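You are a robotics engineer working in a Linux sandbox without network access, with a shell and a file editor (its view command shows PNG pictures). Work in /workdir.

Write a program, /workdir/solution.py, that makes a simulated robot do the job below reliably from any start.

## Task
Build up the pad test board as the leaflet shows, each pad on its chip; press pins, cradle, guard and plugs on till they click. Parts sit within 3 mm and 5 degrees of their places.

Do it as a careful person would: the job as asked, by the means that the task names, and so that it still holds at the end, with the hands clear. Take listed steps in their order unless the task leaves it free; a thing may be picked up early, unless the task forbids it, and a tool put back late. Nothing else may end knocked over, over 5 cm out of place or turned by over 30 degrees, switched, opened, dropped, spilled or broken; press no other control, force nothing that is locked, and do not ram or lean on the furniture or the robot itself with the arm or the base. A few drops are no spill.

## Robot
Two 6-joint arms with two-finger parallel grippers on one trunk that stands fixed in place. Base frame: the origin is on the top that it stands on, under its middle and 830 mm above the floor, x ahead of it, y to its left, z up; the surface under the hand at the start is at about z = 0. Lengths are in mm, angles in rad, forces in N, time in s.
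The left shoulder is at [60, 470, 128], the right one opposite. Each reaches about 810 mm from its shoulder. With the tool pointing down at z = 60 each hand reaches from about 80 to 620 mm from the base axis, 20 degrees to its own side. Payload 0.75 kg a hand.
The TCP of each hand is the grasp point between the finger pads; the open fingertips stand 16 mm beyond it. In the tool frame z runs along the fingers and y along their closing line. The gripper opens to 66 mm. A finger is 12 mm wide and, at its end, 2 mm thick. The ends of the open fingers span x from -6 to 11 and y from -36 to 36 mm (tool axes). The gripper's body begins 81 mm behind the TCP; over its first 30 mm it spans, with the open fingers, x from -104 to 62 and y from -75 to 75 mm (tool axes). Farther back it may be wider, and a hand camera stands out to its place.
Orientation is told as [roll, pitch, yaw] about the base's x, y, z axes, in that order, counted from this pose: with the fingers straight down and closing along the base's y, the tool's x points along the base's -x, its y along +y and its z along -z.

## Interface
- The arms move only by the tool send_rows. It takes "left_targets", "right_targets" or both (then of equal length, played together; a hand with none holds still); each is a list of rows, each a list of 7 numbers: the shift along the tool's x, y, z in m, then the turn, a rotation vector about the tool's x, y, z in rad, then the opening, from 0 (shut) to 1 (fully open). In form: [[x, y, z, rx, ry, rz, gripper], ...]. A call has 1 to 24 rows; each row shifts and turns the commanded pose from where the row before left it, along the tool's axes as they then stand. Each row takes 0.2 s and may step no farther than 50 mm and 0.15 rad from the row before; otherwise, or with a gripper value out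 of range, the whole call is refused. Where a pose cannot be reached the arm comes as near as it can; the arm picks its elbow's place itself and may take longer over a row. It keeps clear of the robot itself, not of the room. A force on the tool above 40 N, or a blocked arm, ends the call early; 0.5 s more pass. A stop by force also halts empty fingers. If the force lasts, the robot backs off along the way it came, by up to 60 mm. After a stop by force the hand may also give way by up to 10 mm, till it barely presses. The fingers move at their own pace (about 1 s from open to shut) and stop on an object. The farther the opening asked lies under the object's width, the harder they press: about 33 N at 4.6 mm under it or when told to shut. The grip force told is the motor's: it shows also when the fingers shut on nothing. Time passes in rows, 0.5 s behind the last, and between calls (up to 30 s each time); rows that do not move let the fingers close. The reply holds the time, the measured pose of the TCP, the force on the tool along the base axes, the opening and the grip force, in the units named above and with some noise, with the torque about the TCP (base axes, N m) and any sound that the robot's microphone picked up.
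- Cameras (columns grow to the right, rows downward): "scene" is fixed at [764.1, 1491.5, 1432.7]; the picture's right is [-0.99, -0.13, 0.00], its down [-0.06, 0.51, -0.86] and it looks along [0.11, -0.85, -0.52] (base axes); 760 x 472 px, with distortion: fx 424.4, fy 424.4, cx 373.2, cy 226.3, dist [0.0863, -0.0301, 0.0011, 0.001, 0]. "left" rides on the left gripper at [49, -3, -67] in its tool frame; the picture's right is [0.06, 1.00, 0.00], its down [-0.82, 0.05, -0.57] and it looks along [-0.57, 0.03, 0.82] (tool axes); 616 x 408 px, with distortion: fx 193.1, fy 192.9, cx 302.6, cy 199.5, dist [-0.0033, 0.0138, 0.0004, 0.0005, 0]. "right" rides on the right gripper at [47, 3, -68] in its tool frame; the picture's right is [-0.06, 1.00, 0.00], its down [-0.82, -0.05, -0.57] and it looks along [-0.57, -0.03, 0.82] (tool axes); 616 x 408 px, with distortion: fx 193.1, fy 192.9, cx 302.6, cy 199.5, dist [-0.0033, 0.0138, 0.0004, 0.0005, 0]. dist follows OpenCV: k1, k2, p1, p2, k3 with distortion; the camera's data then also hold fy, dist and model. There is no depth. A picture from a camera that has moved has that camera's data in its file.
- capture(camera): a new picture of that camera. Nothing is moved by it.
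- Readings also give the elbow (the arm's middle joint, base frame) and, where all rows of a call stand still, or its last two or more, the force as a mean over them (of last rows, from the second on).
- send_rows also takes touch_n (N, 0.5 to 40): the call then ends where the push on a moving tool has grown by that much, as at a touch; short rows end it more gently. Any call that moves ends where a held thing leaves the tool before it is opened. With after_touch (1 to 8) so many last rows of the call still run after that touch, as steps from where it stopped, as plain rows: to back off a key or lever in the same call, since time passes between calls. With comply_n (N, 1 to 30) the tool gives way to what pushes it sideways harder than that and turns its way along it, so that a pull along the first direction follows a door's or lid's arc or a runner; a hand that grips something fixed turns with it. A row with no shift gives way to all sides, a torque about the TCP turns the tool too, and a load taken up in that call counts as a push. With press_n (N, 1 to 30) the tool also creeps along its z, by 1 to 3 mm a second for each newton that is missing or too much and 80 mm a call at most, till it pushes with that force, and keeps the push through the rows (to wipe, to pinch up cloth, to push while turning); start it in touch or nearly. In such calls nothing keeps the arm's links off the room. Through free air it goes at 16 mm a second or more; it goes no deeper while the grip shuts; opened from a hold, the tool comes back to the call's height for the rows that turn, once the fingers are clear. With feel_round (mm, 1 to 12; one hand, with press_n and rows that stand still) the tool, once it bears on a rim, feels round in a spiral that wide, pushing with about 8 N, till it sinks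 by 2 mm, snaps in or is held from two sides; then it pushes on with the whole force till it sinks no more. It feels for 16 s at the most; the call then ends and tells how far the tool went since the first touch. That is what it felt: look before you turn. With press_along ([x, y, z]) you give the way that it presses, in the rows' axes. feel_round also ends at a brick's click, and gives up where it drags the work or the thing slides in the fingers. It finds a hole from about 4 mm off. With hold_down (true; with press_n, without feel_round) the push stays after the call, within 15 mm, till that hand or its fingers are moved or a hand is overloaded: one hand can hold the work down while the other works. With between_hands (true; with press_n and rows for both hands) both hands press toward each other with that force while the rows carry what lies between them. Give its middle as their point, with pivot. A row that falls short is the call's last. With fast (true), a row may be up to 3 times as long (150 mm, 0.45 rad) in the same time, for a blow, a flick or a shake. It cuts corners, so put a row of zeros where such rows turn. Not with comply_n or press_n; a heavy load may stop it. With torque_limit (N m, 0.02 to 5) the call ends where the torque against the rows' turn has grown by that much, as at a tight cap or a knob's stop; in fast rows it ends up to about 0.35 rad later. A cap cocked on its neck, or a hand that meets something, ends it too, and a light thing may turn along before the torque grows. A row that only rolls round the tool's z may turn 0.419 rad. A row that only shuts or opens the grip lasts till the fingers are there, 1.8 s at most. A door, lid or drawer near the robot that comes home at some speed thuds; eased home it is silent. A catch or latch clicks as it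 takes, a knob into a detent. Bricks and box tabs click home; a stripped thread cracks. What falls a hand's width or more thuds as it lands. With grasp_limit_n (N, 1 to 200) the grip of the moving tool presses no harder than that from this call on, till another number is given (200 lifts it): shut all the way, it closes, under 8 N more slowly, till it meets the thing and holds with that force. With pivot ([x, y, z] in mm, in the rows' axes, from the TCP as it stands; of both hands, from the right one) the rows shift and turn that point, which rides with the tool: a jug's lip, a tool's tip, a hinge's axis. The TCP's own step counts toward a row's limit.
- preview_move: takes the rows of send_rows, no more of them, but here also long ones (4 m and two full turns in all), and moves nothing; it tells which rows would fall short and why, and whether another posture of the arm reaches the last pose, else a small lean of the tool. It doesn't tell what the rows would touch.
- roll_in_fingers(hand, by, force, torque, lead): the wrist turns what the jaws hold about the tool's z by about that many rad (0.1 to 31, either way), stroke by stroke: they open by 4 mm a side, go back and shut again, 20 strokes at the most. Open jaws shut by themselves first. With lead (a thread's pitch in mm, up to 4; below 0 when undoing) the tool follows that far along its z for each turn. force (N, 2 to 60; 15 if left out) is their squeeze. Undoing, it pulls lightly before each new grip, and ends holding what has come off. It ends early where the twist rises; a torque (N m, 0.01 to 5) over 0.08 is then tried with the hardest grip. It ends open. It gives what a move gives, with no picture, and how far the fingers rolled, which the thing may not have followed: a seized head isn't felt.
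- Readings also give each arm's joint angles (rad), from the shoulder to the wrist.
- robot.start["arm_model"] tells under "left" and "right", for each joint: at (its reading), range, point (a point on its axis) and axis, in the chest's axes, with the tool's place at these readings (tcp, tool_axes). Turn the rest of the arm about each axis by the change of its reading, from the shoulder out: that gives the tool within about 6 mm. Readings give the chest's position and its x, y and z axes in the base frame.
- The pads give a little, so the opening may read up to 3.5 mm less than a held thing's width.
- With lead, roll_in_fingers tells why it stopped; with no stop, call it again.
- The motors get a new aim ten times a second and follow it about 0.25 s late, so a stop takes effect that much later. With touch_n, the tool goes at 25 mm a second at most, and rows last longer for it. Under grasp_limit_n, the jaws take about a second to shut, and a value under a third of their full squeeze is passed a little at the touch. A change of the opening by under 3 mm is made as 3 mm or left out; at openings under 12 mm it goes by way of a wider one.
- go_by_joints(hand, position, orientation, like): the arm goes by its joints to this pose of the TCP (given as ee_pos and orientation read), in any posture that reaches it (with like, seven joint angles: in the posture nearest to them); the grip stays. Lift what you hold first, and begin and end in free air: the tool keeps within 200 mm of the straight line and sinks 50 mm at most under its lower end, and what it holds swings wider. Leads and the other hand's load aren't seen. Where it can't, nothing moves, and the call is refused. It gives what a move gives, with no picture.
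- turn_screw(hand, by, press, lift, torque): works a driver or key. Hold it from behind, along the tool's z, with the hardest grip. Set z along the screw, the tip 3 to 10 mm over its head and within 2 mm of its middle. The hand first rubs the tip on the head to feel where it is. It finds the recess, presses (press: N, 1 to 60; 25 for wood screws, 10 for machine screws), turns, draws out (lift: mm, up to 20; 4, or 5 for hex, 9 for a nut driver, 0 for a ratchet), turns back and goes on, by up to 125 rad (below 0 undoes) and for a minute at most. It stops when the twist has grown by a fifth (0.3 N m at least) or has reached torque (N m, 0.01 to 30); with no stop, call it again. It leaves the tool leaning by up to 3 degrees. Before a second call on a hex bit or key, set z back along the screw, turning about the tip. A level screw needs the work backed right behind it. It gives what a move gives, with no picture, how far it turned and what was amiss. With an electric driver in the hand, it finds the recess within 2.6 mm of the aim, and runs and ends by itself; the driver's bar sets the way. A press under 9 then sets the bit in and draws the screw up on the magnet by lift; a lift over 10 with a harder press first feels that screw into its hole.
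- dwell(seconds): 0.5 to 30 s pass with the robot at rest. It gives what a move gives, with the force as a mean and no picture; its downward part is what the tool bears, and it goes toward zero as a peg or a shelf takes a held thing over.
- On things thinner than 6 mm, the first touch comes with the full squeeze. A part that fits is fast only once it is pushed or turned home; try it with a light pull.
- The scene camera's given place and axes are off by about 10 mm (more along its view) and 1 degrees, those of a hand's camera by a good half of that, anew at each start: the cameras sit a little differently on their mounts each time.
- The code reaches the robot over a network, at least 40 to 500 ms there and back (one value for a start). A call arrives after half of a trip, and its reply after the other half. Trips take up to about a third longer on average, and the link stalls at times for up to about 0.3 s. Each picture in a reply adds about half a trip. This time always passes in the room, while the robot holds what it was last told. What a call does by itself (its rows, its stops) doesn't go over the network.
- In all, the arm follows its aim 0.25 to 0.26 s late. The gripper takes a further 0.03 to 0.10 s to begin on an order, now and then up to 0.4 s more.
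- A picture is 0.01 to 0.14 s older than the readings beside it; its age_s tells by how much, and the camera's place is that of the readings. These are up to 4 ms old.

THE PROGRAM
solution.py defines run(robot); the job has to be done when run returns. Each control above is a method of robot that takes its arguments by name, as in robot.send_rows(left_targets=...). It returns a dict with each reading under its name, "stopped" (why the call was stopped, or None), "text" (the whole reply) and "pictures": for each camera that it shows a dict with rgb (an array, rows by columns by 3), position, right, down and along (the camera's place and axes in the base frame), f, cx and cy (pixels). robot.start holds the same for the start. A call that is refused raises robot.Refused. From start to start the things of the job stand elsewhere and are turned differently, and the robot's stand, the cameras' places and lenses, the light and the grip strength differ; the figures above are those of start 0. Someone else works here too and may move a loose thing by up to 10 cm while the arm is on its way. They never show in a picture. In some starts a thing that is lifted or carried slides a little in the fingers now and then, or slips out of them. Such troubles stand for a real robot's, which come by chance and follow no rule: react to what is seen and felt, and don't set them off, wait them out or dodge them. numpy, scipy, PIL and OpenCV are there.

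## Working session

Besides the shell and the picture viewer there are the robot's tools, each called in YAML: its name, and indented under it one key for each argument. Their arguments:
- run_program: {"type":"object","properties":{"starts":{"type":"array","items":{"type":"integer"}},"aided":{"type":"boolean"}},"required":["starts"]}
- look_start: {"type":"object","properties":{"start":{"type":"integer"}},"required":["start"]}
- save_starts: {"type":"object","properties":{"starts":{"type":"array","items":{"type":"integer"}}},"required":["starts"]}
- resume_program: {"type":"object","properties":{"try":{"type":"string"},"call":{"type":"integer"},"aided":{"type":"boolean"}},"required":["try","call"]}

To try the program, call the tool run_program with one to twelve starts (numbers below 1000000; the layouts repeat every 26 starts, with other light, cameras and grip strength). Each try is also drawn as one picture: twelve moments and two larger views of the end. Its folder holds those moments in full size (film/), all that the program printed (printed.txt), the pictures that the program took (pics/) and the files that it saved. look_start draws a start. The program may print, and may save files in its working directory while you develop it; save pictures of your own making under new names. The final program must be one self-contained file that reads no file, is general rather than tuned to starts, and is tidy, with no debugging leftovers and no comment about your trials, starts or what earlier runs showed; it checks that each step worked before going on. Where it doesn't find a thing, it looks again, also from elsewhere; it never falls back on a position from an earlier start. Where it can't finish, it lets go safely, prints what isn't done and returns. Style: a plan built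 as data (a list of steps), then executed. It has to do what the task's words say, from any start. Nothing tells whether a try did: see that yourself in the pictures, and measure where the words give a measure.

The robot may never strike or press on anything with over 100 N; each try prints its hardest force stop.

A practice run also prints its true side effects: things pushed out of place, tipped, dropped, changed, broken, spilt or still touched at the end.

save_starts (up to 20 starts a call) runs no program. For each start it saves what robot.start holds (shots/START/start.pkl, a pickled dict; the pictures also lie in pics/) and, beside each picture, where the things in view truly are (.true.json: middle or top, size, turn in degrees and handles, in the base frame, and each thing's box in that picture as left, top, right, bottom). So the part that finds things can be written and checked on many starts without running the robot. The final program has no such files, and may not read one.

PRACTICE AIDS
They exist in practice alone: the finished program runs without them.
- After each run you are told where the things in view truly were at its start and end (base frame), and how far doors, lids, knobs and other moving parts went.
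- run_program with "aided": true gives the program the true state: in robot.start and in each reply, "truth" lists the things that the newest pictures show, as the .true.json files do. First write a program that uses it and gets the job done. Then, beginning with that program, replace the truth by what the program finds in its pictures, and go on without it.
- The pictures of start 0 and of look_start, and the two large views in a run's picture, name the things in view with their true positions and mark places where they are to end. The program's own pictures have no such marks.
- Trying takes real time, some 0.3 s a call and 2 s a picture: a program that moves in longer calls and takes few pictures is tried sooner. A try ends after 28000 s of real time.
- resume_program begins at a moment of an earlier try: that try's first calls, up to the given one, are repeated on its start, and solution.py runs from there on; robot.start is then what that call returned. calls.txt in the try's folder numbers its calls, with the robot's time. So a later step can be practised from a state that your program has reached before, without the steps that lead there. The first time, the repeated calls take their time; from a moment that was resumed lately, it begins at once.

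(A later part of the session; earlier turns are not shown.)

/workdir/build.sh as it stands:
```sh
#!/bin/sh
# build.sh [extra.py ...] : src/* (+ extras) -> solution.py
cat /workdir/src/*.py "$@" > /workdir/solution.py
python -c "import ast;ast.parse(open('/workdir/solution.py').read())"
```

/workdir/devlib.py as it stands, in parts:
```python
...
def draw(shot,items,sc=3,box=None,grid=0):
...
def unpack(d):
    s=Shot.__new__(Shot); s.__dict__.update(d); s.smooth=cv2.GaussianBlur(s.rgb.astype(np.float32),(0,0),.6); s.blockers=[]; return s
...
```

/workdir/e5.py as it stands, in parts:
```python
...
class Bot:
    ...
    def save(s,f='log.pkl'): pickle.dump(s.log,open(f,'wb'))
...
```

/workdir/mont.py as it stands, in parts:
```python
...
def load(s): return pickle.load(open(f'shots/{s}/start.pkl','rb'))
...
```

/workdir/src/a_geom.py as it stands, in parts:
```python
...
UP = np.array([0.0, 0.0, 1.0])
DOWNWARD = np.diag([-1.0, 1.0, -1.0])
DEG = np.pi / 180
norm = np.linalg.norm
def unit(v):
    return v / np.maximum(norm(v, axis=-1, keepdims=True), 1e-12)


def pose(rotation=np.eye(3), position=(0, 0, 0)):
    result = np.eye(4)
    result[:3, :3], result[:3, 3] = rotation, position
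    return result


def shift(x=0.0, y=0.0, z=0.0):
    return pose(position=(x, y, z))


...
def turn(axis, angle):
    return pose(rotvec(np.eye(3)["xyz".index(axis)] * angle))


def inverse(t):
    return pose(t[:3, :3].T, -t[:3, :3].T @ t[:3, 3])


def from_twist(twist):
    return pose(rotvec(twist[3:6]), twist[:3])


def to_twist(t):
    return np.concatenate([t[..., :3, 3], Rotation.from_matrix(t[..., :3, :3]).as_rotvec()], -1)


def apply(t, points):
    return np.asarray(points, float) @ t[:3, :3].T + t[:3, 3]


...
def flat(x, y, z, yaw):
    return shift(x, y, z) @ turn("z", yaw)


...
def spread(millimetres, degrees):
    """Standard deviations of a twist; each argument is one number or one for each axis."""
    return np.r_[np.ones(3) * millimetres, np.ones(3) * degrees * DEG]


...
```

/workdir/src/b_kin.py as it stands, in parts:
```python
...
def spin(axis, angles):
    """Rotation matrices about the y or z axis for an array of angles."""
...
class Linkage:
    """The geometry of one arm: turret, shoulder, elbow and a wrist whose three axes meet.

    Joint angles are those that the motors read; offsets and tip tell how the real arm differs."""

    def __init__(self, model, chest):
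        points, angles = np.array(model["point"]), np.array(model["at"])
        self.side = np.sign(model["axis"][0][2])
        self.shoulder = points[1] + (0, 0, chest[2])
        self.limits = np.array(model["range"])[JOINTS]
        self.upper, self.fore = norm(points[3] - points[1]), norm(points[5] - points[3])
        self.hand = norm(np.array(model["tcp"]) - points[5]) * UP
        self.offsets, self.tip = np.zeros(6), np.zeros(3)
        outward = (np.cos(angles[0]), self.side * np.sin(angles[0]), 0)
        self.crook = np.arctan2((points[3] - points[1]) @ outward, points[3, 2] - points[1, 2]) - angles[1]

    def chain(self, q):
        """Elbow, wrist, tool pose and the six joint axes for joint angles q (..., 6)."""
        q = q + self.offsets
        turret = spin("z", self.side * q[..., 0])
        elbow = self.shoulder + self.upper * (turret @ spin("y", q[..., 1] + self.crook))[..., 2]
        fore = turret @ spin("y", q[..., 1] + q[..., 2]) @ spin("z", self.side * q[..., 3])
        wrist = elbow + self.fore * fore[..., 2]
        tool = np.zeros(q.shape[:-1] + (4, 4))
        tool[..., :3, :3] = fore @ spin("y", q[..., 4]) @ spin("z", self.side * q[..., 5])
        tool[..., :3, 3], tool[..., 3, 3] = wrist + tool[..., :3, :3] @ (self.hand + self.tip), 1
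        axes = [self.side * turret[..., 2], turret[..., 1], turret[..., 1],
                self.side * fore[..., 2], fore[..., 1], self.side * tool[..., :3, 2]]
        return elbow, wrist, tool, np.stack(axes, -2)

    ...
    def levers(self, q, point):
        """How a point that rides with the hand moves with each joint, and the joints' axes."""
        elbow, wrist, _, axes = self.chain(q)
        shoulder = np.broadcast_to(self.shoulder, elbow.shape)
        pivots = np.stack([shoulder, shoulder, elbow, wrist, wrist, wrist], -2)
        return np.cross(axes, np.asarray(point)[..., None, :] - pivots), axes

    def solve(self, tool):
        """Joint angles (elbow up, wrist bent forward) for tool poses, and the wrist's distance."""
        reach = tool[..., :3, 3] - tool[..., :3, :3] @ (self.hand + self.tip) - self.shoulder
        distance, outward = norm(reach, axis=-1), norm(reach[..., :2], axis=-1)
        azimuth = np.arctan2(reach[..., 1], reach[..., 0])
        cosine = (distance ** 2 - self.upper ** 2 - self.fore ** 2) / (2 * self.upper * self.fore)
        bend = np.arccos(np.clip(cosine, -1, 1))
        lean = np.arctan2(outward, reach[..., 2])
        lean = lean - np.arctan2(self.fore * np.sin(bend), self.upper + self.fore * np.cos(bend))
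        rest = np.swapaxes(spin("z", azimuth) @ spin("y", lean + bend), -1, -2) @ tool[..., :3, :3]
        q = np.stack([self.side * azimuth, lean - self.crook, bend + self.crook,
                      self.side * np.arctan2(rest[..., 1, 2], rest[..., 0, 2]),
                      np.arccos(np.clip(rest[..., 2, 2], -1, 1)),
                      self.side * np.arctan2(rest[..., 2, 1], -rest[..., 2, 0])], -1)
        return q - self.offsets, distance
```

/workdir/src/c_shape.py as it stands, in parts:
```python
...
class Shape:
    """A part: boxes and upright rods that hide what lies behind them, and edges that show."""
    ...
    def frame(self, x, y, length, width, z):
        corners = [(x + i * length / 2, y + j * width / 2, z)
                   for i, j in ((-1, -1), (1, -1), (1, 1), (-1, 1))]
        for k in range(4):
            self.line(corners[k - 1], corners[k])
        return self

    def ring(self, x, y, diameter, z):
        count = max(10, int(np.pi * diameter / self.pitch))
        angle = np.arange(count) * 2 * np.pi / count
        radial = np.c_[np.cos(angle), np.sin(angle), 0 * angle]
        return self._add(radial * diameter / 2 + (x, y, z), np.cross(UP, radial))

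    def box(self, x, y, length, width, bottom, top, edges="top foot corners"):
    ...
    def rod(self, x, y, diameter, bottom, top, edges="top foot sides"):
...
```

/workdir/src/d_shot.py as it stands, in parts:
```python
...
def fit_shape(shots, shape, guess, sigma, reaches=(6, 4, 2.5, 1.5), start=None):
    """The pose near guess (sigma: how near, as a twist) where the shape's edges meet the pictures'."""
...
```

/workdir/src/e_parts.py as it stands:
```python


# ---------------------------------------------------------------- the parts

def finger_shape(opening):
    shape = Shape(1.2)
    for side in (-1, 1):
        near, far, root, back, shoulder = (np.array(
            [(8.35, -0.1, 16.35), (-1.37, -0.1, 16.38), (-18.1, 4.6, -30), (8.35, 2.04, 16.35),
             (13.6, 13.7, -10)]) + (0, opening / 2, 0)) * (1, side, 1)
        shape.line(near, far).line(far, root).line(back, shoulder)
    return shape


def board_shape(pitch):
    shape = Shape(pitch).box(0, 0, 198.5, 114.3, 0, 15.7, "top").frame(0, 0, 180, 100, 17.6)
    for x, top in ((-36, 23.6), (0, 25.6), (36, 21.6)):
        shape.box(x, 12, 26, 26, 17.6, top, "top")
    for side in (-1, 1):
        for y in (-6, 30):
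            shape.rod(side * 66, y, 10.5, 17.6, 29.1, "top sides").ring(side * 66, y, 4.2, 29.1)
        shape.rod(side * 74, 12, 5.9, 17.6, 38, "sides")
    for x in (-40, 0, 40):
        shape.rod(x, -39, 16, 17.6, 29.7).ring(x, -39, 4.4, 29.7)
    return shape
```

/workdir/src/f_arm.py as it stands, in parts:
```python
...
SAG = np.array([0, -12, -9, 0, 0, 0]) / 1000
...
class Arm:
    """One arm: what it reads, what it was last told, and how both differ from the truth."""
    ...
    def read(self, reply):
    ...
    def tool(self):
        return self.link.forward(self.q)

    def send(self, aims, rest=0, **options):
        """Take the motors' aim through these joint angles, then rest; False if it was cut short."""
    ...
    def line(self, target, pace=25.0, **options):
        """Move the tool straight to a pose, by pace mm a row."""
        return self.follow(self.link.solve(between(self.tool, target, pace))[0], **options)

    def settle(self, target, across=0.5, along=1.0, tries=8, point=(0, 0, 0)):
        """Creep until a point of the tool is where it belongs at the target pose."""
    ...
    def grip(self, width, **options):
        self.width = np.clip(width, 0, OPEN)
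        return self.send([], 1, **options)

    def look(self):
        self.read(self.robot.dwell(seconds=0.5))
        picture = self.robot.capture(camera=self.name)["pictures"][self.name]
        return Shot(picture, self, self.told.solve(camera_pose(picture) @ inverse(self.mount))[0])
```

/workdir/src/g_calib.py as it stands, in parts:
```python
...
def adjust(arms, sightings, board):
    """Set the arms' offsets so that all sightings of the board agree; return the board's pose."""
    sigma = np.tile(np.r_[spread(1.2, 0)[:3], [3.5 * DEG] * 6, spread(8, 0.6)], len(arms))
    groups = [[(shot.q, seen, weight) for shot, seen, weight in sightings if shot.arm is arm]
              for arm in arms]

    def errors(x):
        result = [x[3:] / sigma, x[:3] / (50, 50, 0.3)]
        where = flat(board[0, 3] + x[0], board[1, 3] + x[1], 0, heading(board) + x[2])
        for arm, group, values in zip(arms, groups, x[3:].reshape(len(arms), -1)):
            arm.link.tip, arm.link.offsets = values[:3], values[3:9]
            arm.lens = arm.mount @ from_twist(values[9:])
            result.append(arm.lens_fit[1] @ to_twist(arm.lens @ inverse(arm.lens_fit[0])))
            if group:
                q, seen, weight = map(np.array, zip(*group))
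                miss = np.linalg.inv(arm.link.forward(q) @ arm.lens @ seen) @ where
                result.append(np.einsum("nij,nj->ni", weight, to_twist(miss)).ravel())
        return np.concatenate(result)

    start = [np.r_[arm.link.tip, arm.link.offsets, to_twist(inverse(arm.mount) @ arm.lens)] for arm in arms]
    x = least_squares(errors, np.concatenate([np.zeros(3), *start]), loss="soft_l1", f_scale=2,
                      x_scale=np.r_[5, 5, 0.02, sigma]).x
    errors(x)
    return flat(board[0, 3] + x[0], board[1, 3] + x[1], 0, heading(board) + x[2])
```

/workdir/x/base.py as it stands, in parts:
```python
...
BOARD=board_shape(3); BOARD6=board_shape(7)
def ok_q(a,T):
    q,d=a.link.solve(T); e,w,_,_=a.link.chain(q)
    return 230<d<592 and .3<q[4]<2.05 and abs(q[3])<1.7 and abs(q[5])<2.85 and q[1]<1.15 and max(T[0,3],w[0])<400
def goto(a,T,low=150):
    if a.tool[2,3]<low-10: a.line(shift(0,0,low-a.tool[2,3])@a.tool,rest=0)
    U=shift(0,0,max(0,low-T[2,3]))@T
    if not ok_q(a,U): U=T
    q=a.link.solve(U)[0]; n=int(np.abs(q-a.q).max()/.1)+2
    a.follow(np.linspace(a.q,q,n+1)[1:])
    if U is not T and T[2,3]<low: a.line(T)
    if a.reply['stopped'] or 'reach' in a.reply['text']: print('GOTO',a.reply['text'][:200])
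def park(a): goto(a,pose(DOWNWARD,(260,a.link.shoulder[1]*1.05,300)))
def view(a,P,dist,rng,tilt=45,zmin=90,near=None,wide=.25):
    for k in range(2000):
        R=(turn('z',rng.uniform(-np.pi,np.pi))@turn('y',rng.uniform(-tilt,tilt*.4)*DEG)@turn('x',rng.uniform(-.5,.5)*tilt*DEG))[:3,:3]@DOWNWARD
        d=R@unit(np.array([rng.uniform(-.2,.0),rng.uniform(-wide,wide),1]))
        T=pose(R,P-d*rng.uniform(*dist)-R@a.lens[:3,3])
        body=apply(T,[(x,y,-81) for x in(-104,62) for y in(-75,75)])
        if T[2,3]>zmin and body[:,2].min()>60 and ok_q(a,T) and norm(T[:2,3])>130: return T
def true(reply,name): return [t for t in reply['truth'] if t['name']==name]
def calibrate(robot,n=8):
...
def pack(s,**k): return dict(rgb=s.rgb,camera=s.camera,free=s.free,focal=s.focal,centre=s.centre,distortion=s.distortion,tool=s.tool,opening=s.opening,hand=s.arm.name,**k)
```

```bash
cd /workdir && python - <<'EOF'
p='/workdir/src/b_kin.py'; s=open(p).read()
s=s.replace("offsets and tip tell","stand, offsets and tip tell")
s=s.replace("self.shoulder = points[1] + (0, 0, chest[2])","self.stand = shift(*points[1][:2], points[1, 2] + chest[2])")
s=s.replace('''        turret = spin("z", self.side * q[..., 0])
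''','''        turret = self.stand[:3, :3] @ spin("z", self.side * q[..., 0])
''').replace("elbow = self.shoulder + self.upper","elbow = self.stand[:3, 3] + self.upper").replace("np.broadcast_to(self.shoulder,","np.broadcast_to(self.stand[:3, 3],")
s=s.replace('''        reach = tool[..., :3, 3] - tool[..., :3, :3] @ (self.hand + self.tip) - self.shoulder
''','''        tool = inverse(self.stand) @ tool
        reach = tool[..., :3, 3] - tool[..., :3, :3] @ (self.hand + self.tip)
''')
open(p,'w').write(s)
p='/workdir/src/g_calib.py'; s=open(p).read()
s=s.replace("np.r_[spread(1.2, 0)[:3], [3.5 * DEG] * 6, spread(8, 0.6)]","np.r_[[1.2] * 3, [3.5 * DEG] * 6, spread(8, 0.6), spread((4, 4, 2), (0.5, 0.5, 0.1))]")
s=s.replace("arm.lens = arm.mount @ from_twist(values[9:])","arm.lens = arm.mount @ from_twist(values[9:15])\n            arm.link.stand = arm.told.stand @ from_twist(values[15:])")
s=s.replace("to_twist(inverse(arm.mount) @ arm.lens)] for arm in arms]","to_twist(inverse(arm.mount) @ arm.lens),\n                   to_twist(inverse(arm.told.stand) @ arm.link.stand)] for arm in arms]")
open(p,'w').write(s)
p='/workdir/src/e_parts.py'; s=open(p).read()
s=s[:s.index('def board_shape')]+'''def board_shape(pitch):
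    shape = Shape(pitch).box(0, 0, 198.5, 114.3, 0, 18.7, "top").frame(0, 0, 180, 100, 20.6)
    for x, top in ((-36, 26.6), (0, 28.6), (36, 24.6)):
        shape.box(x, 12, 26, 26, 20.6, top, "top")
    for side in (-1, 1):
        for y in (-6, 30):
            shape.rod(side * 66, y, 10.5, 20.6, 32.1, "top sides").ring(side * 66, y, 4.2, 32.1)
        shape.rod(side * 74, 12, 5.9, 20.6, 41, "sides")
    for x in (-40, 0, 40):
        shape.rod(x, -39, 16, 20.6, 32.7).ring(x, -39, 4.4, 32.7)
    return shape


def pad_shape(pitch, thickness):
    return Shape(pitch).box(0, 0, 23.6, 23.6, 0.15, thickness - 0.15)


def sink_shape(pitch):
    shape = Shape(pitch).box(0, 0, 163.6, 55.6, 0, 6, "top foot")
    for y in range(-24, 25, 6):
        shape.box(0, y, 89.6, 2.1, 6, 30, "top corners" if abs(y) == 24 else "top")
    for side in (-1, 1):
        shape.ring(side * 74, 0, 6.8, 6).ring(side * 66, -18, 5.2, 6).ring(side * 66, 18, 5.2, 6)
    return shape


def cradle_shape(pitch):
    shape = Shape(pitch).frame(0, 0, 97, 57, 23).box(0, 0, 97, 57, 0, 15, "foot")
    for side in (-1, 1):
        shape.frame(side * 22, 0, 41.5, 41.5, 23).frame(side * 22, 0, 41.5, 41.5, 15)
        shape.ring(side * 22, 0, 34, 15)
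        shape.box(0, side * 24.6, 97, 7.8, 0, 23, "").box(side * 45.6, 0, 5.8, 57, 0, 23, "")
        shape.line((48.5, side * 28.5, 0), (48.5, side * 28.5, 23))
        shape.line((-48.5, side * 28.5, 0), (-48.5, side * 28.5, 23))
    return shape.box(0, 0, 2.5, 57, 0, 23, "")


def guard_shape(pitch):
    shape = Shape(pitch).box(0, 0, 92.6, 48.3, 0.3, 15).frame(0, 0, 86.5, 42.5, 15)
    for bar in range(-5, 6):
        for side in (-1.2, 1.2):
            shape.line((bar * 7.22 + side, -21, 15), (bar * 7.22 + side, 21, 15))
    return shape


def fan_shape(pitch):
    return Shape(pitch).box(0, 0, 39.5, 39.5, 0.3, 19.8).ring(0, 0, 36.4, 19.8).ring(0, 0, 14.6, 20)


def pin_shape(pitch):
    shape = Shape(pitch).rod(0, 0, 13.6, 30.2, 41.8).rod(0, 0, 8.6, 17.4, 30.2, "sides")
    return shape.rod(0, 0, 9.7, 15, 17.4).rod(0, 0, 3.6, 2, 15, "sides")


def plug_shape(pitch):
    return Shape(pitch).rod(0, 0, 12.6, 10.2, 31.7).rod(0, 0, 3.8, 1.5, 10.2, "sides")
'''
open(p,'w').write(s)
EOF
sed -i 's/a.link.shoulder\[1\]/a.link.stand[1,3]/' x/base.py
cat >> x/base.py <<'EOF'
SH={'pad4':(pad_shape(1.5,4),4),'pad6':(pad_shape(1.5,6),6),'pad8':(pad_shape(1.5,8),8),'heat sink':(sink_shape(2.5),30),'fan cradle':(cradle_shape(2),23),'fan guard':(guard_shape(2),15),'cooling fan':(fan_shape(2),20),'push pin':(pin_shape(1),42),'sensor plug':(plug_shape(1),32)}
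TIP=np.array([3.5,0,16.4]); LOG=[]
def box_grasp(yaw,tilt,floor,top):
    R=(turn('z',yaw)@pose(DOWNWARD)@turn('y',tilt))[:3,:3]; C=np.array([0,0,(floor+top)/2])
    low=floor+4.9*abs(np.sin(tilt)); tip=C+R[:,2]*(C[2]-low)/np.cos(tilt)
    return pose(R,tip-R@TIP)
def rod_grasp(tilt,centre,depth):
    R=(pose(DOWNWARD)@turn('y',tilt))[:3,:3]
    return pose(R,np.array([0,0,centre])+R[:,2]*depth-R@TIP)
def keep(s,tag,items=()): LOG.append(pack(s,name=tag,items=[(k,w) for k,w in items]))
def dump(): pickle.dump(LOG,open('views.pkl','wb'))
def seed(t,key):
    H=SH[key][1]; return flat(*t['centre'],t['yaw']*DEG),H
def best_fit(S,key,guesses,sigma,n=20):
    rng=np.random.default_rng(0); sh=SH[key][0]
    return max((fit_shape(S,sh,G,sigma,(5,3,2,1.5),G@from_twist(rng.normal(size=6)*sigma*.6*(k>0))) for G in guesses for k in range(n)),key=lambda f:f.score)
def two_looks(a,T,up=55,side=45):
    H=shift(0,0,up)@T; goto(a,shift(0,0,15)@H@shift(0,side,0),0); s1=a.look(); a.line(H); return [s1,a.look()]
def rep(a,tag,T=None): print(tag,'t',round(a.reply['time']),'open',a.opening,'F',a.force,a.reply['stopped'],'' if T is None else (a.tool[:3,3]-T[:3,3],round(norm(to_twist(inverse(a.tool)@T)[3:])/DEG,1)),[l for l in a.reply['text'].split('\n') if not l.startswith(('left_','right_','time','chest'))])
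def take(a,key,W,G,width,**opt):
    T=W@G; a.width=min(66,width+14); a.line(shift(0,0,16)@T,12); a.settle(shift(0,0,16)@T,1,2,4); a.line(T,6); a.settle(T,.8,.8,6); rep(a,'at',T)
    a.grip(0,**opt); rep(a,'shut',T); held=inverse(a.tool)@W; a.line(shift(0,0,50)@T,10); s=a.look()
    f=fit_shape([s],SH[key][0],s.tool@held,spread(1.5,3),(4,3,2,1.5)); keep(s,'held '+key,[(key,f.pose)])
    print('held',key,round(f.score,2),f.count,to_twist(inverse(s.tool@held)@f.pose)/spread(1,1),a.opening)
    return inverse(s.tool)@f.pose
def see_board(a,B,blockers):
    s=a.look(); s.blockers=blockers(s); f=fit_shape([s],BOARD,B,spread(2,.5),(5,3,2,1.5)); print('board',round(f.score,2),f.count,to_twist(inverse(B)@f.pose)/spread(1,1)); keep(s,'board',[('board',f.pose)]); return f.pose,s
def store(arms,B,**k):
    pickle.dump(dict(arms=[{n:v for n,v in a.__dict__.items() if n not in('robot','reply','link','told')} for a in arms],links=[(a.link.__dict__,a.told.__dict__) for a in arms],B=B,**k),open('state.pkl','wb'))
def restore(robot,path):
    d=pickle.load(open(path,'rb')); arms=[]
    for v,(l,t) in zip(d['arms'],d['links']):
        a=Arm.__new__(Arm); a.__dict__.update(v); a.robot=robot; a.link=Linkage.__new__(Linkage); a.link.__dict__.update(l); a.told=Linkage.__new__(Linkage); a.told.__dict__.update(t); a.read(robot.dwell(seconds=.5)); a.aim=a.q+SAG; a.width=a.opening; arms.append(a)
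    return arms,d
EOF
cat > x/m2.py <<'EOF'
def run(robot):
    arms,B=calibrate(robot); L,R=arms; a=L; T0=robot.start['truth']
    try:
        for t,x,z in[(6,-36,26.6),(4,0,28.6),(8,36,24.6)]:
            key=f'pad{t}'; tr=[o for o in T0 if o['name']=='gap pad' and o['size'][2]==t][0]; W=seed(tr,key)[0]@shift(0,0,-t/2)
            G=box_grasp(0,0,-.5,t); goto(a,shift(0,0,70)@W@G); S=two_looks(a,W@G); f=best_fit(S,key,[W],spread((4,4,2),2),5); print(key,f.score,f.pose[:3,3]-W[:3,3]); W=f.pose; keep(S[1],key,[(key,W)])
            held=take(a,key,W,G,24,grasp_limit_n=(6,12,200)[[6,4,8].index(t)])
            goal=shift(x,12,z); goto(a,shift(0,0,45)@B@goal@inverse(held)); B1,s=see_board(a,B,lambda s:[(SH[key][0],s.tool@held)])
            T=B1@goal@inverse(held); a.line(shift(0,0,8)@T,10); a.settle(shift(0,0,8)@T); a.line(shift(0,0,1)@T,4); a.settle(shift(0,0,1)@T,.7,.7); rep(a,'put',T); a.grip(32); rep(a,'open',T); a.line(shift(0,0,50)@T,10); s=a.look(); keep(s,'after',[(key,B1@goal)])
        key='heat sink'; tr=true(robot.start,key)[0]; W=seed(tr,key)[0]@shift(0,0,-15); G=box_grasp(0,0,12,30); a.width=66
        goto(a,shift(0,0,70)@W@G); S=two_looks(a,W@G); f=best_fit(S,key,[W],spread((4,4,2),2),8); print(key,f.score,f.pose[:3,3]-W[:3,3]); W=f.pose
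        held=take(a,key,W,G,52,grasp_limit_n=200); goal=shift(0,12,32.6)
        goto(a,shift(0,0,45)@B@goal@inverse(held)); B1,s=see_board(a,B,lambda s:[(SH[key][0],s.tool@held)])
        T=B1@goal@inverse(held); a.line(shift(0,0,17)@T,10); print(a.settle(shift(0,0,17)@T,.4)); rep(a,'over',T); B1,s=see_board(a,B1,lambda s:[(SH[key][0],s.tool@held)])
        for z in(13,9,5,1,-2): a.settle(shift(0,0,z)@T,.5,1,2); rep(a,'down',T)
        a.grip(66); a.line(shift(0,0,60)@T,10); s=a.look(); keep(s,'after',[(key,B1@goal)]); park(a)
        store(arms,B,truth=T0)
    finally: dump()
EOF
./build.sh x/base.py x/m2.py
cat > vw.py <<'EOF'
# vw.py run [index...] : draw logged views
from devlib import *
import sys
exec(open('x/base.py').read())
SH['board']=(BOARD,0)
V=[unpack(d) for d in pickle.load(open(f'runs/{sys.argv[1]}/views.pkl','rb'))]; print([(i,s.name) for i,s in enumerate(V)]); ims=[]
for i in map(int,sys.argv[2:]):
    s=V[i]; s.rgb=(255*(s.rgb/255.)**.65).astype(np.uint8); it=[(SH[k][0],w) for k,w in s.items]
    o=draw(s,it,1) if it else s.rgb; o=draw(s,it,min(5,370/max(o.shape[:2]))) if it else cv2.resize(s.rgb[40:260,190:420],None,fx=1.6,fy=1.6); cv2.putText(o,f'{i} {s.name}',(3,14),0,.5,(255,255,0),1); ims.append(o)
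if ims: save('v/a.png',ims,min(4,len(ims)))
EOF
```

```text
(no output)
```

run_program:
  starts: [2]
  aided: true

```text
start 2: the program ran to its end; ended at 359 s after 236 calls; force stops 0; side effects: none; picture: runs/012_start2/film.png
truly, at the start (base frame, mm): pad test board middle [240.0, 20.0, 22.0], turned -90.0 degrees; gap pad middle [200.0, 273.0, 19.0], turned -90.0 degrees; gap pad middle [199.0, 208.0, 18.0], turned -90.0 degrees; gap pad middle [200.0, 338.0, 20.0], turned -90.0 degrees; heat sink middle [277.0, 273.0, 23.0], turned -90.0 degrees; cooling fan middle [272.0, -194.0, 18.0], turned 172.0 degrees; cooling fan middle [328.0, -131.0, 18.0], turned -58.0 degrees; push pin middle [302.0, 125.0, 6.0], turned 89.0 degrees; push pin middle [363.0, 414.0, 6.0], turned -54.0 degrees; push pin middle [153.0, 184.0, 12.0], turned 164.0 degrees; fan cradle middle [178.0, -151.0, 20.0], turned 41.0 degrees; fan guard middle [265.0, -380.0, 15.0], turned 25.0 degrees; sensor plug middle [190.0, -327.0, 14.0], turned 28.0 degrees; sensor plug middle [259.0, -275.0, 14.0], turned 72.0 degrees; sensor plug middle [65.0, -228.0, 7.0], turned -154.0 degrees; test board leaflet middle [523.0, 110.0, 133.0], turned -90.0 degrees
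truly, at the end (base frame, mm): pad test board middle [240.0, 20.0, 22.0], turned -90.0 degrees; heat sink middle [252.0, 20.0, 47.0], turned -90.0 degrees; cooling fan middle [272.0, -194.0, 18.0], turned 172.0 degrees; cooling fan middle [328.0, -131.0, 18.0], turned -58.0 degrees; push pin middle [153.0, 185.0, 12.0], turned 138.0 degrees; fan cradle middle [178.0, -151.0, 20.0], turned 41.0 degrees; fan guard middle [265.0, -380.0, 15.0], turned 25.0 degrees; sensor plug middle [190.0, -327.0, 14.0], turned 28.0 degrees; sensor plug middle [259.0, -275.0, 14.0], turned 72.0 degrees; sensor plug middle [65.0, -228.0, 7.0], turned -154.0 degrees; table sign middle [470.0, -550.0, 55.0], turned -176.0 degrees; heat sink board middle [264.0, 273.0, 13.0], turned -90.0 degrees; fan board middle [260.0, -245.0, 13.0], turned -90.0 degrees
bout the tool's z of: [2.443, -3.491]"]
open t 253 open 32.4 F [-1.9  2.5  1.4] None (array([-2.71, -1.4 ,  2.14]), np.float64(1.2)) ["left joints allow a turn about the tool's z of: [2.443, -3.491]"]
pad8 0.8760366119527349 [ 6.95 -2.94  1.88]
at t 277 open 38.4 F [ 9.7 -6.7 -4.7] None (array([-0.23,  0.37,  0.2 ]), np.float64(0.6)) ["left joints allow a turn about the tool's z of: [2.094, -4.014]"]
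shut t 278 open 22.8 F [ 9.7 -6.5  0.5] None (array([-1.72,  1.07,  0.02]), np.float64(0.8)) ["left joints allow a turn about the tool's z of: [2.094, -4.014]"]
held pad8 0.81 57 [-0.75 -1.58  0.16  0.67  1.14 -0.36] 22.8
board 0.82 248 [-0.28 -0.07  0.09  0.15  0.19 -0.14]
put t 294 open 22.8 F [-5.8 17.   0.4] None (array([0.55, 0.07, 1.39]), np.float64(0.3)) ["left joints allow a turn about the tool's z of: [2.443, -3.491]"]
open t 296 open 31.8 F [-6.6 16.9  1.3] None (array([ 0.24, -0.33,  1.2 ]), np.float64(0.3)) ["left joints allow a turn about the tool's z of: [2.443, -3.491]"]
heat sink 0.6331415109164799 [ 0.95 -3.55  1.49]
at t 317 open 65.8 F [ 8.  -6.6 -4.7] None (array([-0.44,  0.26, -0.29]), np.float64(0.2)) ["left joints allow a turn about the tool's z of: [2.094, -3.84]"]
shut t 319 open 49.6 F [ 7.4 -7.2  0.8] None (array([-0.03,  0.77,  0.22]), np.float64(0.2)) ["left joints allow a turn about the tool's z of: [2.094, -3.84]"]
held heat sink 0.67 661 [-0.27 -0.34  0.39 -1.04 -0.03  0.58] 49.6
board 0.9 63 [-0.07 -0.45  0.01 -0.01  0.01  0.02]
True
over t 336 open 49.6 F [-1.5  3.7 -7.8] None (array([ 0.07,  0.12, 16.44]), np.float64(0.4)) ["left joints allow a turn about the tool's z of: [2.443, -3.491]"]
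board 0.86 105 [ 0.3   0.03  0.49 -0.03  0.09 -0.13]
down t 340 open 49.6 F [-3.5  8.4  0.4] None (array([-0.03, -0.29, 13.09]), np.float64(0.8)) ["left joints allow a turn about the tool's z of: [2.443, -3.491]"]
down t 342 open 49.6 F [  6.  -12.5  -3.3] None (array([1.77, 0.17, 7.53]), np.float64(0.9)) ["left joints allow a turn about the tool's z of: [2.443, -3.491]"]
down t 344 open 49.6 F [-0.2  5.3  1.8] None (array([ 1.73, -0.16,  5.53]), np.float64(0.9)) ["left joints allow a turn about the tool's z of: [2.443, -3.491]"]
down t 346 open 49.6 F [  9.6 -13.2   1.1] None (array([1.39, 0.39, 0.38]), np.float64(0.6)) ["left joints allow a turn about the tool's z of: [2.443, -3.491]"]
down t 349 open 49.6 F [2.9 3.9 8.9] None (array([1.39, 0.38, 0.41]), np.float64(0.4)) ["left joints allow a turn about the tool's z of: [2.443, -3.491]"]
```

```bash
cd /workdir && sed -i "s/not l.startswith(('left_','right_','time','chest'))/not l.startswith(('left_','right_','time','chest','left joints','right joints'))/" x/base.py && sed 's/\["left joints.*//' runs/012_start2/printed.txt | head -20; python vw.py 012_start2 0 1 2 3 5 7 9 11 12 13 14 15
```

```text
True [ 41.81  -6.25 -50.9 ]
True [ 50.63   2.13 -75.39]
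16 [245.07  16.65   0.  ] -90.46033158398812 [(array([ 0.74,  0.63, -0.47]), array([ 0.38, -0.21, -0.29, -0.32, -2.24,  5.89])), (array([-1.27,  0.07, -0.8 ]), array([ 1.71, -0.07, -0.23, -6.58, -0.22, -2.91]))]
pad6 0.7789587033967335 [ 6.15 -2.88  1.53]
at t 166 open 37.9 F [ 2.2 -3.7 -8.5] None (array([-0.3 ,  0.63, -0.68]), np.float64(0.3)) 
shut t 168 open 23.6 F [ 4.7 -6.2  0. ] None (array([ 0.49, -0.28,  0.07]), np.float64(0.5)) 
held pad6 0.81 56 [ 0.37  0.41  1.35  0.02  0.51 -0.49] 23.6
board 0.9 442 [ 0.06 -0.33  0.27  0.06 -0.06 -0.02]
put t 196 open 23.6 F [-2.9  5.5 19.4] None (array([0.26, 0.05, 2.18]), np.float64(0.5)) 
open t 198 open 30.4 F [-6.1  5.1 21.8] None (array([-2.96, -0.34,  2.03]), np.float64(0.8)) 
pad4 0.7749668815812686 [ 6.5  -2.63  2.46]
at t 222 open 37.5 F [-0.3 -0.9  6.5] None (array([-0.  ,  0.44, -0.21]), np.float64(0.4)) 
shut t 224 open 23.4 F [-2.8  4.   4.4] None (array([-0.2 ,  1.03, -1.35]), np.float64(0.2)) 
held pad4 0.75 54 [-0.4  -0.19 -0.27  0.06  1.13 -0.05] 23.4
board 0.84 352 [ 0.2  -0.27  0.05  0.11  0.06 -0.06]
put t 252 open 23.4 F [-0.8  3.9  1.3] None (array([-0.86, -0.78,  2.24]), np.float64(0.9)) 
open t 253 open 32.4 F [-1.9  2.5  1.4] None (array([-2.71, -1.4 ,  2.14]), np.float64(1.2)) 
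pad8 0.8760366119527349 [ 6.95 -2.94  1.88]
at t 277 open 38.4 F [ 9.7 -6.7 -4.7] None (array([-0.23,  0.37,  0.2 ]), np.float64(0.6)) 
shut t 278 open 22.8 F [ 9.7 -6.5  0.5] None (array([-1.72,  1.07,  0.02]), np.float64(0.8)) 
[(0, 'pad6'), (1, 'held pad6'), (2, 'board'), (3, 'after'), (4, 'pad4'), (5, 'held pad4'), (6, 'board'), (7, 'after'), (8, 'pad8'), (9, 'held pad8'), (10, 'board'), (11, 'after'), (12, 'held heat sink'), (13, 'board'), (14, 'board'), (15, 'after')]
```

View /workdir/v/a.png

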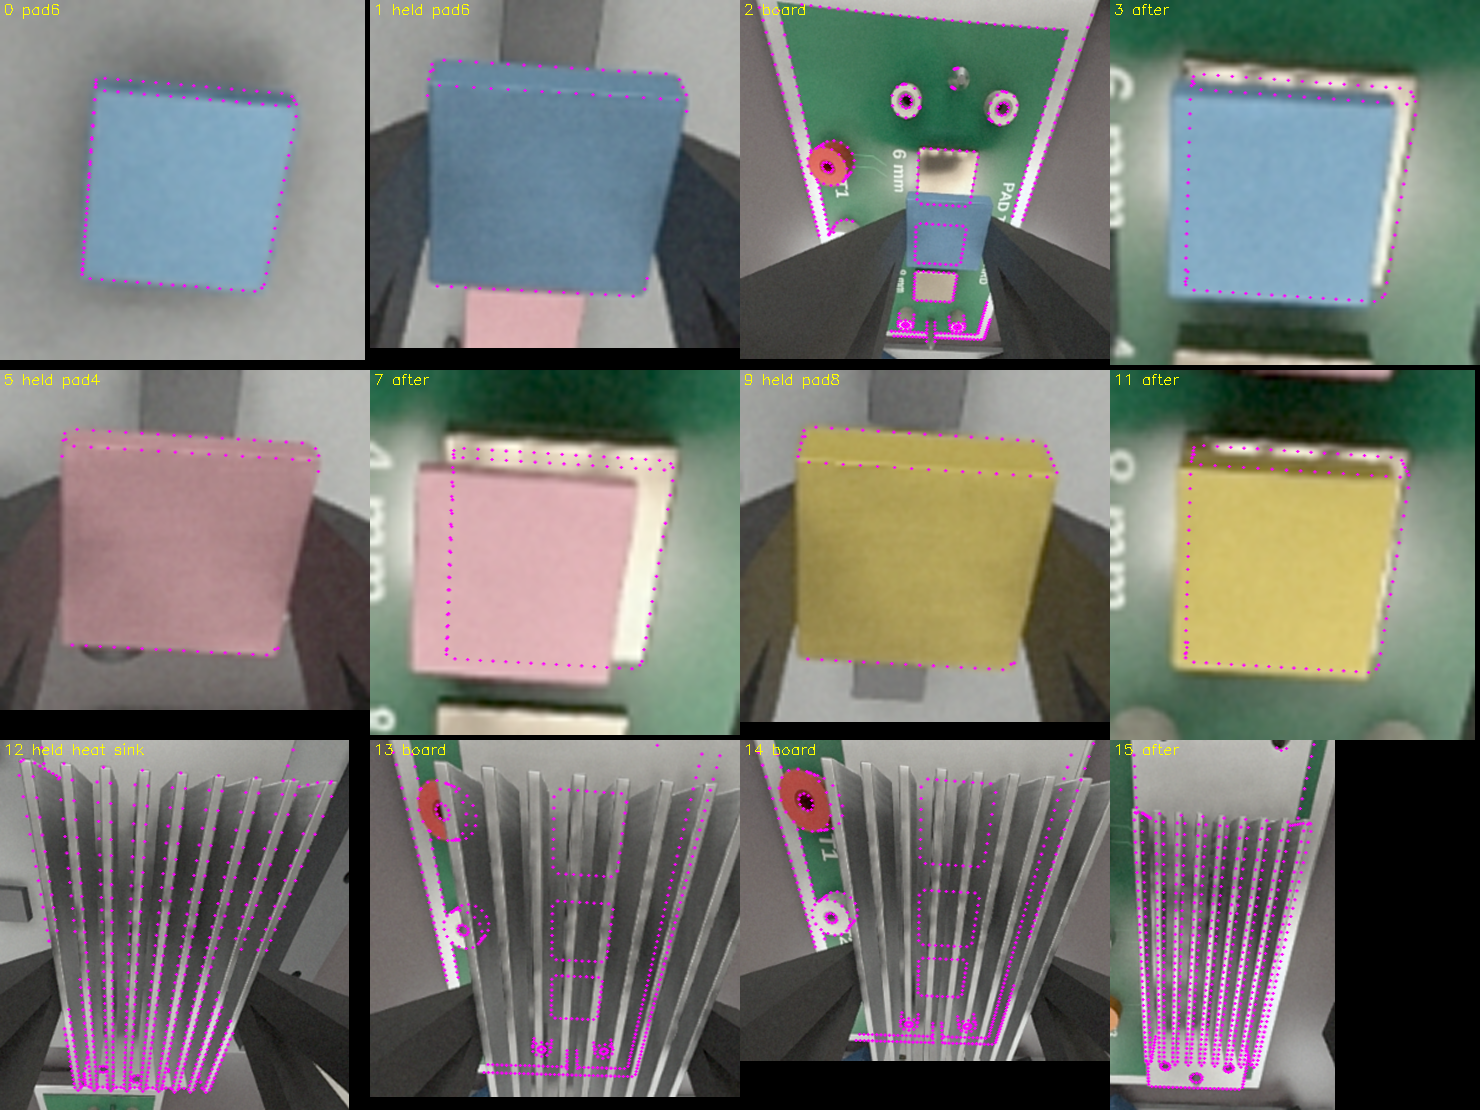

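```bash
cd /workdir && python - <<'EOF'
p='/workdir/src/e_parts.py'; s=open(p).read()
a=s.index('def board_shape'); b=s.index('def pad_shape'); t=s[a:b]
for u,v in[('18.7','17.7'),('20.6','19.6'),('26.6','25.6'),('28.6','27.6'),('24.6','23.6'),('32.1','31.1'),('32.7','31.7'),(', 41,',', 40,')]: t=t.replace(u,v)
open(p,'w').write(s[:a]+t+s[b:])
EOF
cat >> x/base.py <<'EOF'
def find_rod(a,key,tr,rng):
    H=SH[key][1]; C=np.array(tr['centre'])+(5,-3,1.5); S=[]
    T=view(a,C,(130,150),rng,tilt=15,zmin=65); a.width=66; goto(a,T,130); S.append(a.look()); a.line(T@shift(0,45,0)); S.append(a.look())
    f=best_fit(S,key,[flat(*C,k*np.pi/8)@turn('y',tr['tilt']*DEG)@shift(0,0,-H/2) for k in range(16)],spread(3,(6,6,.1)),5); keep(S[1],key,[(key,f.pose)])
    W=f.pose; z=W[:3,2]; y=unit(np.cross(z,UP)); W[:3,:3]=np.c_[np.cross(y,z),y,z]; print(key,round(f.score,2),apply(W,(0,0,H/2)),z); return W
def rod_plan(a,W,B,goal,centre,tilts,outward):
    best=None
    for tilt in tilts:
        for flip in(0,np.pi):
            G=turn('z',flip)@rod_grasp(tilt*DEG,centre,4.5)
            if (W@G)[2,2]>-.5 or not ok_q(a,W@G) or not ok_q(a,shift(0,0,50)@W@G): continue
            for yaw in np.arange(24)*15*DEG:
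                P=goal@turn('z',yaw); T=B@P@G; back=-(P@G)[:3,2]
                if ok_q(a,T) and ok_q(a,shift(0,0,50)@T):
                    q=a.link.solve(T)[0]; c=-unit(back[:2])@outward+abs(q[3])*.3
                    if best is None or c<best[0]: best=(c,G,P,tilt)
        if best: break
    print('plan',best and (best[0],best[3])); return best
EOF
cat > x/m3.py <<'EOF'
def run(robot):
    print(list(robot.start))
    arms,d=restore(robot,'/workdir/runs/012_start2/state.pkl'); L,R=arms; a=L; B=shift(0,0,1)@d['B']; T0=d['truth']; rng=np.random.default_rng(0); key='push pin'
    try:
        tr=[t for t in T0 if t['name']==key][1]; W=find_rod(a,key,tr,rng)
        _,G,goal,tilt=rod_plan(a,W,B,shift(-66,-6,37.6-15),36,(45,-45),unit(np.array([-1,-.5])))
        a.width=30; goto(a,shift(0,0,40)@W@G,120); s=a.look(); f=fit_shape([s],SH[key][0],W,spread(1,2),(3,2,1.5)); print(f.score,to_twist(inverse(W)@f.pose)/spread(1,1)); keep(s,key,[(key,f.pose)])
        held=take(a,key,W,G,14)
        goto(a,shift(0,0,35)@B@goal@inverse(held),130); B1,s=see_board(a,B,lambda s:[(SH[key][0],s.tool@held),(SH['heat sink'][0],B@shift(0,12,31.6))])
        f=fit_shape([s],SH['heat sink'][0],B1@shift(0,12,31.6),spread(.7,.3),(3,2,1.5)); print('sink',f.score,to_twist(inverse(B1@shift(0,12,31.6))@f.pose))
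        f=fit_shape([s],SH[key][0],s.tool@held,spread(1,2),(3,2,1.5)); print('pin',f.score,to_twist(inverse(s.tool@held)@f.pose)/spread(1,1)); held=inverse(s.tool)@f.pose; keep(s,key,[(key,f.pose)])
        T=B1@goal@inverse(held); tip=held[:3,3]
        a.line(shift(0,0,18)@T,10); print(a.settle(shift(0,0,18)@T,.4,point=tip)); s=a.look(); keep(s,key,[(key,s.tool@held)])
        for z in(14,10,6,3): a.line(shift(0,0,z)@T); rep(a,f'down{z}',T)
        s=a.look(); keep(s,key,[(key,s.tool@held)])
        down=(a.tool[:3,:3].T@-UP).tolist()
        for n in(5,12,20,30): a.send([],8,press_n=n,press_along=down); rep(a,f'press{n}',T)
        s=a.look(); keep(s,key,[(key,s.tool@held)])
        a.grip(26); rep(a,'open',T); a.line(a.tool@shift(0,0,-30)); s=a.look(); keep(s,key,[(key,B1@goal)])
    finally: dump()
EOF
./build.sh x/base.py x/m3.py; tail -3 runs/012_start2/calls.txt | cut -c1-200
```

```text
234 353.5 s capture
235 354.7 s send_rows
236 358.8 s send_rows
```

resume_program:
  try: "012_start2"
  call: 236
  aided: true

```text
start 2: the program ran to its end; ended at 436 s after 55 calls; force stops 1, the hardest at 40 N; side effects: none; picture: runs/013_start2/film.png
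truly, at the start (base frame, mm): pad test board middle [240.0, 20.0, 22.0], turned -90.0 degrees; gap pad middle [200.0, 273.0, 19.0], turned -90.0 degrees; gap pad middle [199.0, 208.0, 18.0], turned -90.0 degrees; gap pad middle [200.0, 338.0, 20.0], turned -90.0 degrees; heat sink middle [277.0, 273.0, 23.0], turned -90.0 degrees; cooling fan middle [272.0, -194.0, 18.0], turned 172.0 degrees; cooling fan middle [328.0, -131.0, 18.0], turned -58.0 degrees; push pin middle [302.0, 125.0, 6.0], turned 89.0 degrees; push pin middle [363.0, 414.0, 6.0], turned -54.0 degrees; push pin middle [153.0, 184.0, 12.0], turned 164.0 degrees; fan cradle middle [178.0, -151.0, 20.0], turned 41.0 degrees; fan guard middle [265.0, -380.0, 15.0], turned 25.0 degrees; sensor plug middle [190.0, -327.0, 14.0], turned 28.0 degrees; sensor plug middle [259.0, -275.0, 14.0], turned 72.0 degrees; sensor plug middle [65.0, -228.0, 7.0], turned -154.0 degrees; test board leaflet middle [523.0, 110.0, 133.0], turned -90.0 degrees
truly, at the end (base frame, mm): pad test board middle [240.0, 20.0, 22.0], turned -90.0 degrees; heat sink middle [252.0, 19.0, 47.0], turned -90.0 degrees; cooling fan middle [272.0, -194.0, 18.0], turned 172.0 degrees; cooling fan middle [328.0, -131.0, 18.0], turned -58.0 degrees; push pin middle [302.0, 125.0, 6.0], turned 89.0 degrees; push pin middle [186.0, 177.0, 14.0], turned 147.0 degrees; push pin middle [234.0, 86.0, 43.0], turned -2.0 degrees; push pin middle [153.0, 185.0, 12.0], turned 138.0 degrees; fan cradle middle [178.0, -151.0, 20.0], turned 41.0 degrees; fan guard middle [265.0, -380.0, 15.0], turned 25.0 degrees; sensor plug middle [190.0, -327.0, 14.0], turned 28.0 degrees; sensor plug middle [259.0, -275.0, 14.0], turned 72.0 degrees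; sensor plug middle [65.0, -228.0, 7.0], turned -154.0 degrees; heat sink board middle [265.0, 273.0, 13.0], turned -90.0 degrees; test board leaflet middle [523.0, 110.0, 133.0], turned -90.0 degrees; seventh island drawer middle [32.0, 130.0, -171.0], slid to 0.0 (shut 0.0, open 360.0)
truly, parts that move: seventh island drawer slides from 0 (shut) to 360 (open) mm: 0 at the start, 0 to 0 on the way, 0 at the end
['stopped', 'text', 'time', 'left_ee_pos', 'left_orientation', 'left_ft_force', 'left_wrist_torque', 'left_opening', 'left_gripper_force', 'left_joint angles', 'left_elbow', 'right_ee_pos', 'right_orientation', 'right_ft_force', 'right_wrist_torque', 'right_opening', 'right_gripper_force', 'right_joint angles', 'right_elbow', "left joints allow a turn about the tool's z of", 'chest position', 'chest axes', 'truth', 'pictures', 'arm_model']
push pin 0.65 [371.02 409.41   8.82] [-0.65 -0.75  0.12]
plan (np.float64(-0.5091131510543156), 45)
0.7926643918881412 [-0.57  0.12  0.54  0.56 -0.27  0.  ]
at t 390 open 29.1 F [-2.7 -0.4 33. ] None (array([ 1.21, -0.27,  2.36]), np.float64(1.3)) []
shut t 392 open 12.3 F [ 1.7  2.7 23. ] None (array([ 0.52, -0.26, -1.38]), np.float64(1.6)) []
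held push pin 0.86 44 [-1.48 -0.35 -0.01  0.25 -0.85  0.  ] 12.3
board 0.88 253 [-0.29  0.26 -0.04 -0.04  0.01  0.06]
sink 0.0 [0. 0. 0. 0. 0. 0.]
pin 0.0 [0. 0. 0. 0. 0. 0.]
True
down14 t 416 open 12.4 F [0.5 0.4 6.6] None (array([ 1.14, -0.17, 16.84]), np.float64(0.7)) []
down10 t 417 open 12.4 F [-1.3  0.4 12.2] None (array([ 1.09, -1.52, 16.48]), np.float64(1.1)) []
down6 t 418 open 12.4 F [-1.8  6.3 19.2] None (array([ 1.98, -2.57, 16.42]), np.float64(1.4)) []
down3 t 419 open 12.4 F [-0.3 10.4 30.8] None (array([ 2.27, -3.33, 15.75]), np.float64(1.8)) []
press5 t 423 open 12.4 F [ 2.2  0.5 10.6] None (array([-2.16,  0.  ,  6.15]), np.float64(1.4)) []
press12 t 425 open 12.4 F [-1.8  2.1 17.7] None (array([-2.01,  0.07,  4.81]), np.float64(0.8)) []
press20 t 428 open 12.4 F [-2.1  7.7 27. ] None (array([-0.02, -1.49, -0.23]), np.float64(0.8)) ['heard: snap']
press30 t 430 open 12.6 F [0.3 0.1 3.4] stopped in row 8 (left hand): the force on the tool passed its limit at 40 N (the readings are from after the stop); the commanded pose is now the measured one (array([ 1.75, -3.86, -9.33]), np.float64(2.5)) ['stops so far: 1, the hardest at 40 N', 'stopped in row 8 (left hand): the force on the tool passed its limit at 40 N (the readings are from after the stop); the commanded pose is now the measured one']
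open t 433 open 25.6 F [-0.5  1.4 -2.7] None (array([  1.39,  -2.24, -10.73]), np.float64(1.8)) ['stops so far: 1, the hardest at 40 N']
```

```bash
cd /workdir && python vw.py 013_start2 1 2 3 4 5 6 7 8
```

```text
[(0, 'push pin'), (1, 'push pin'), (2, 'held push pin'), (3, 'board'), (4, 'push pin'), (5, 'push pin'), (6, 'push pin'), (7, 'push pin'), (8, 'push pin')]
```

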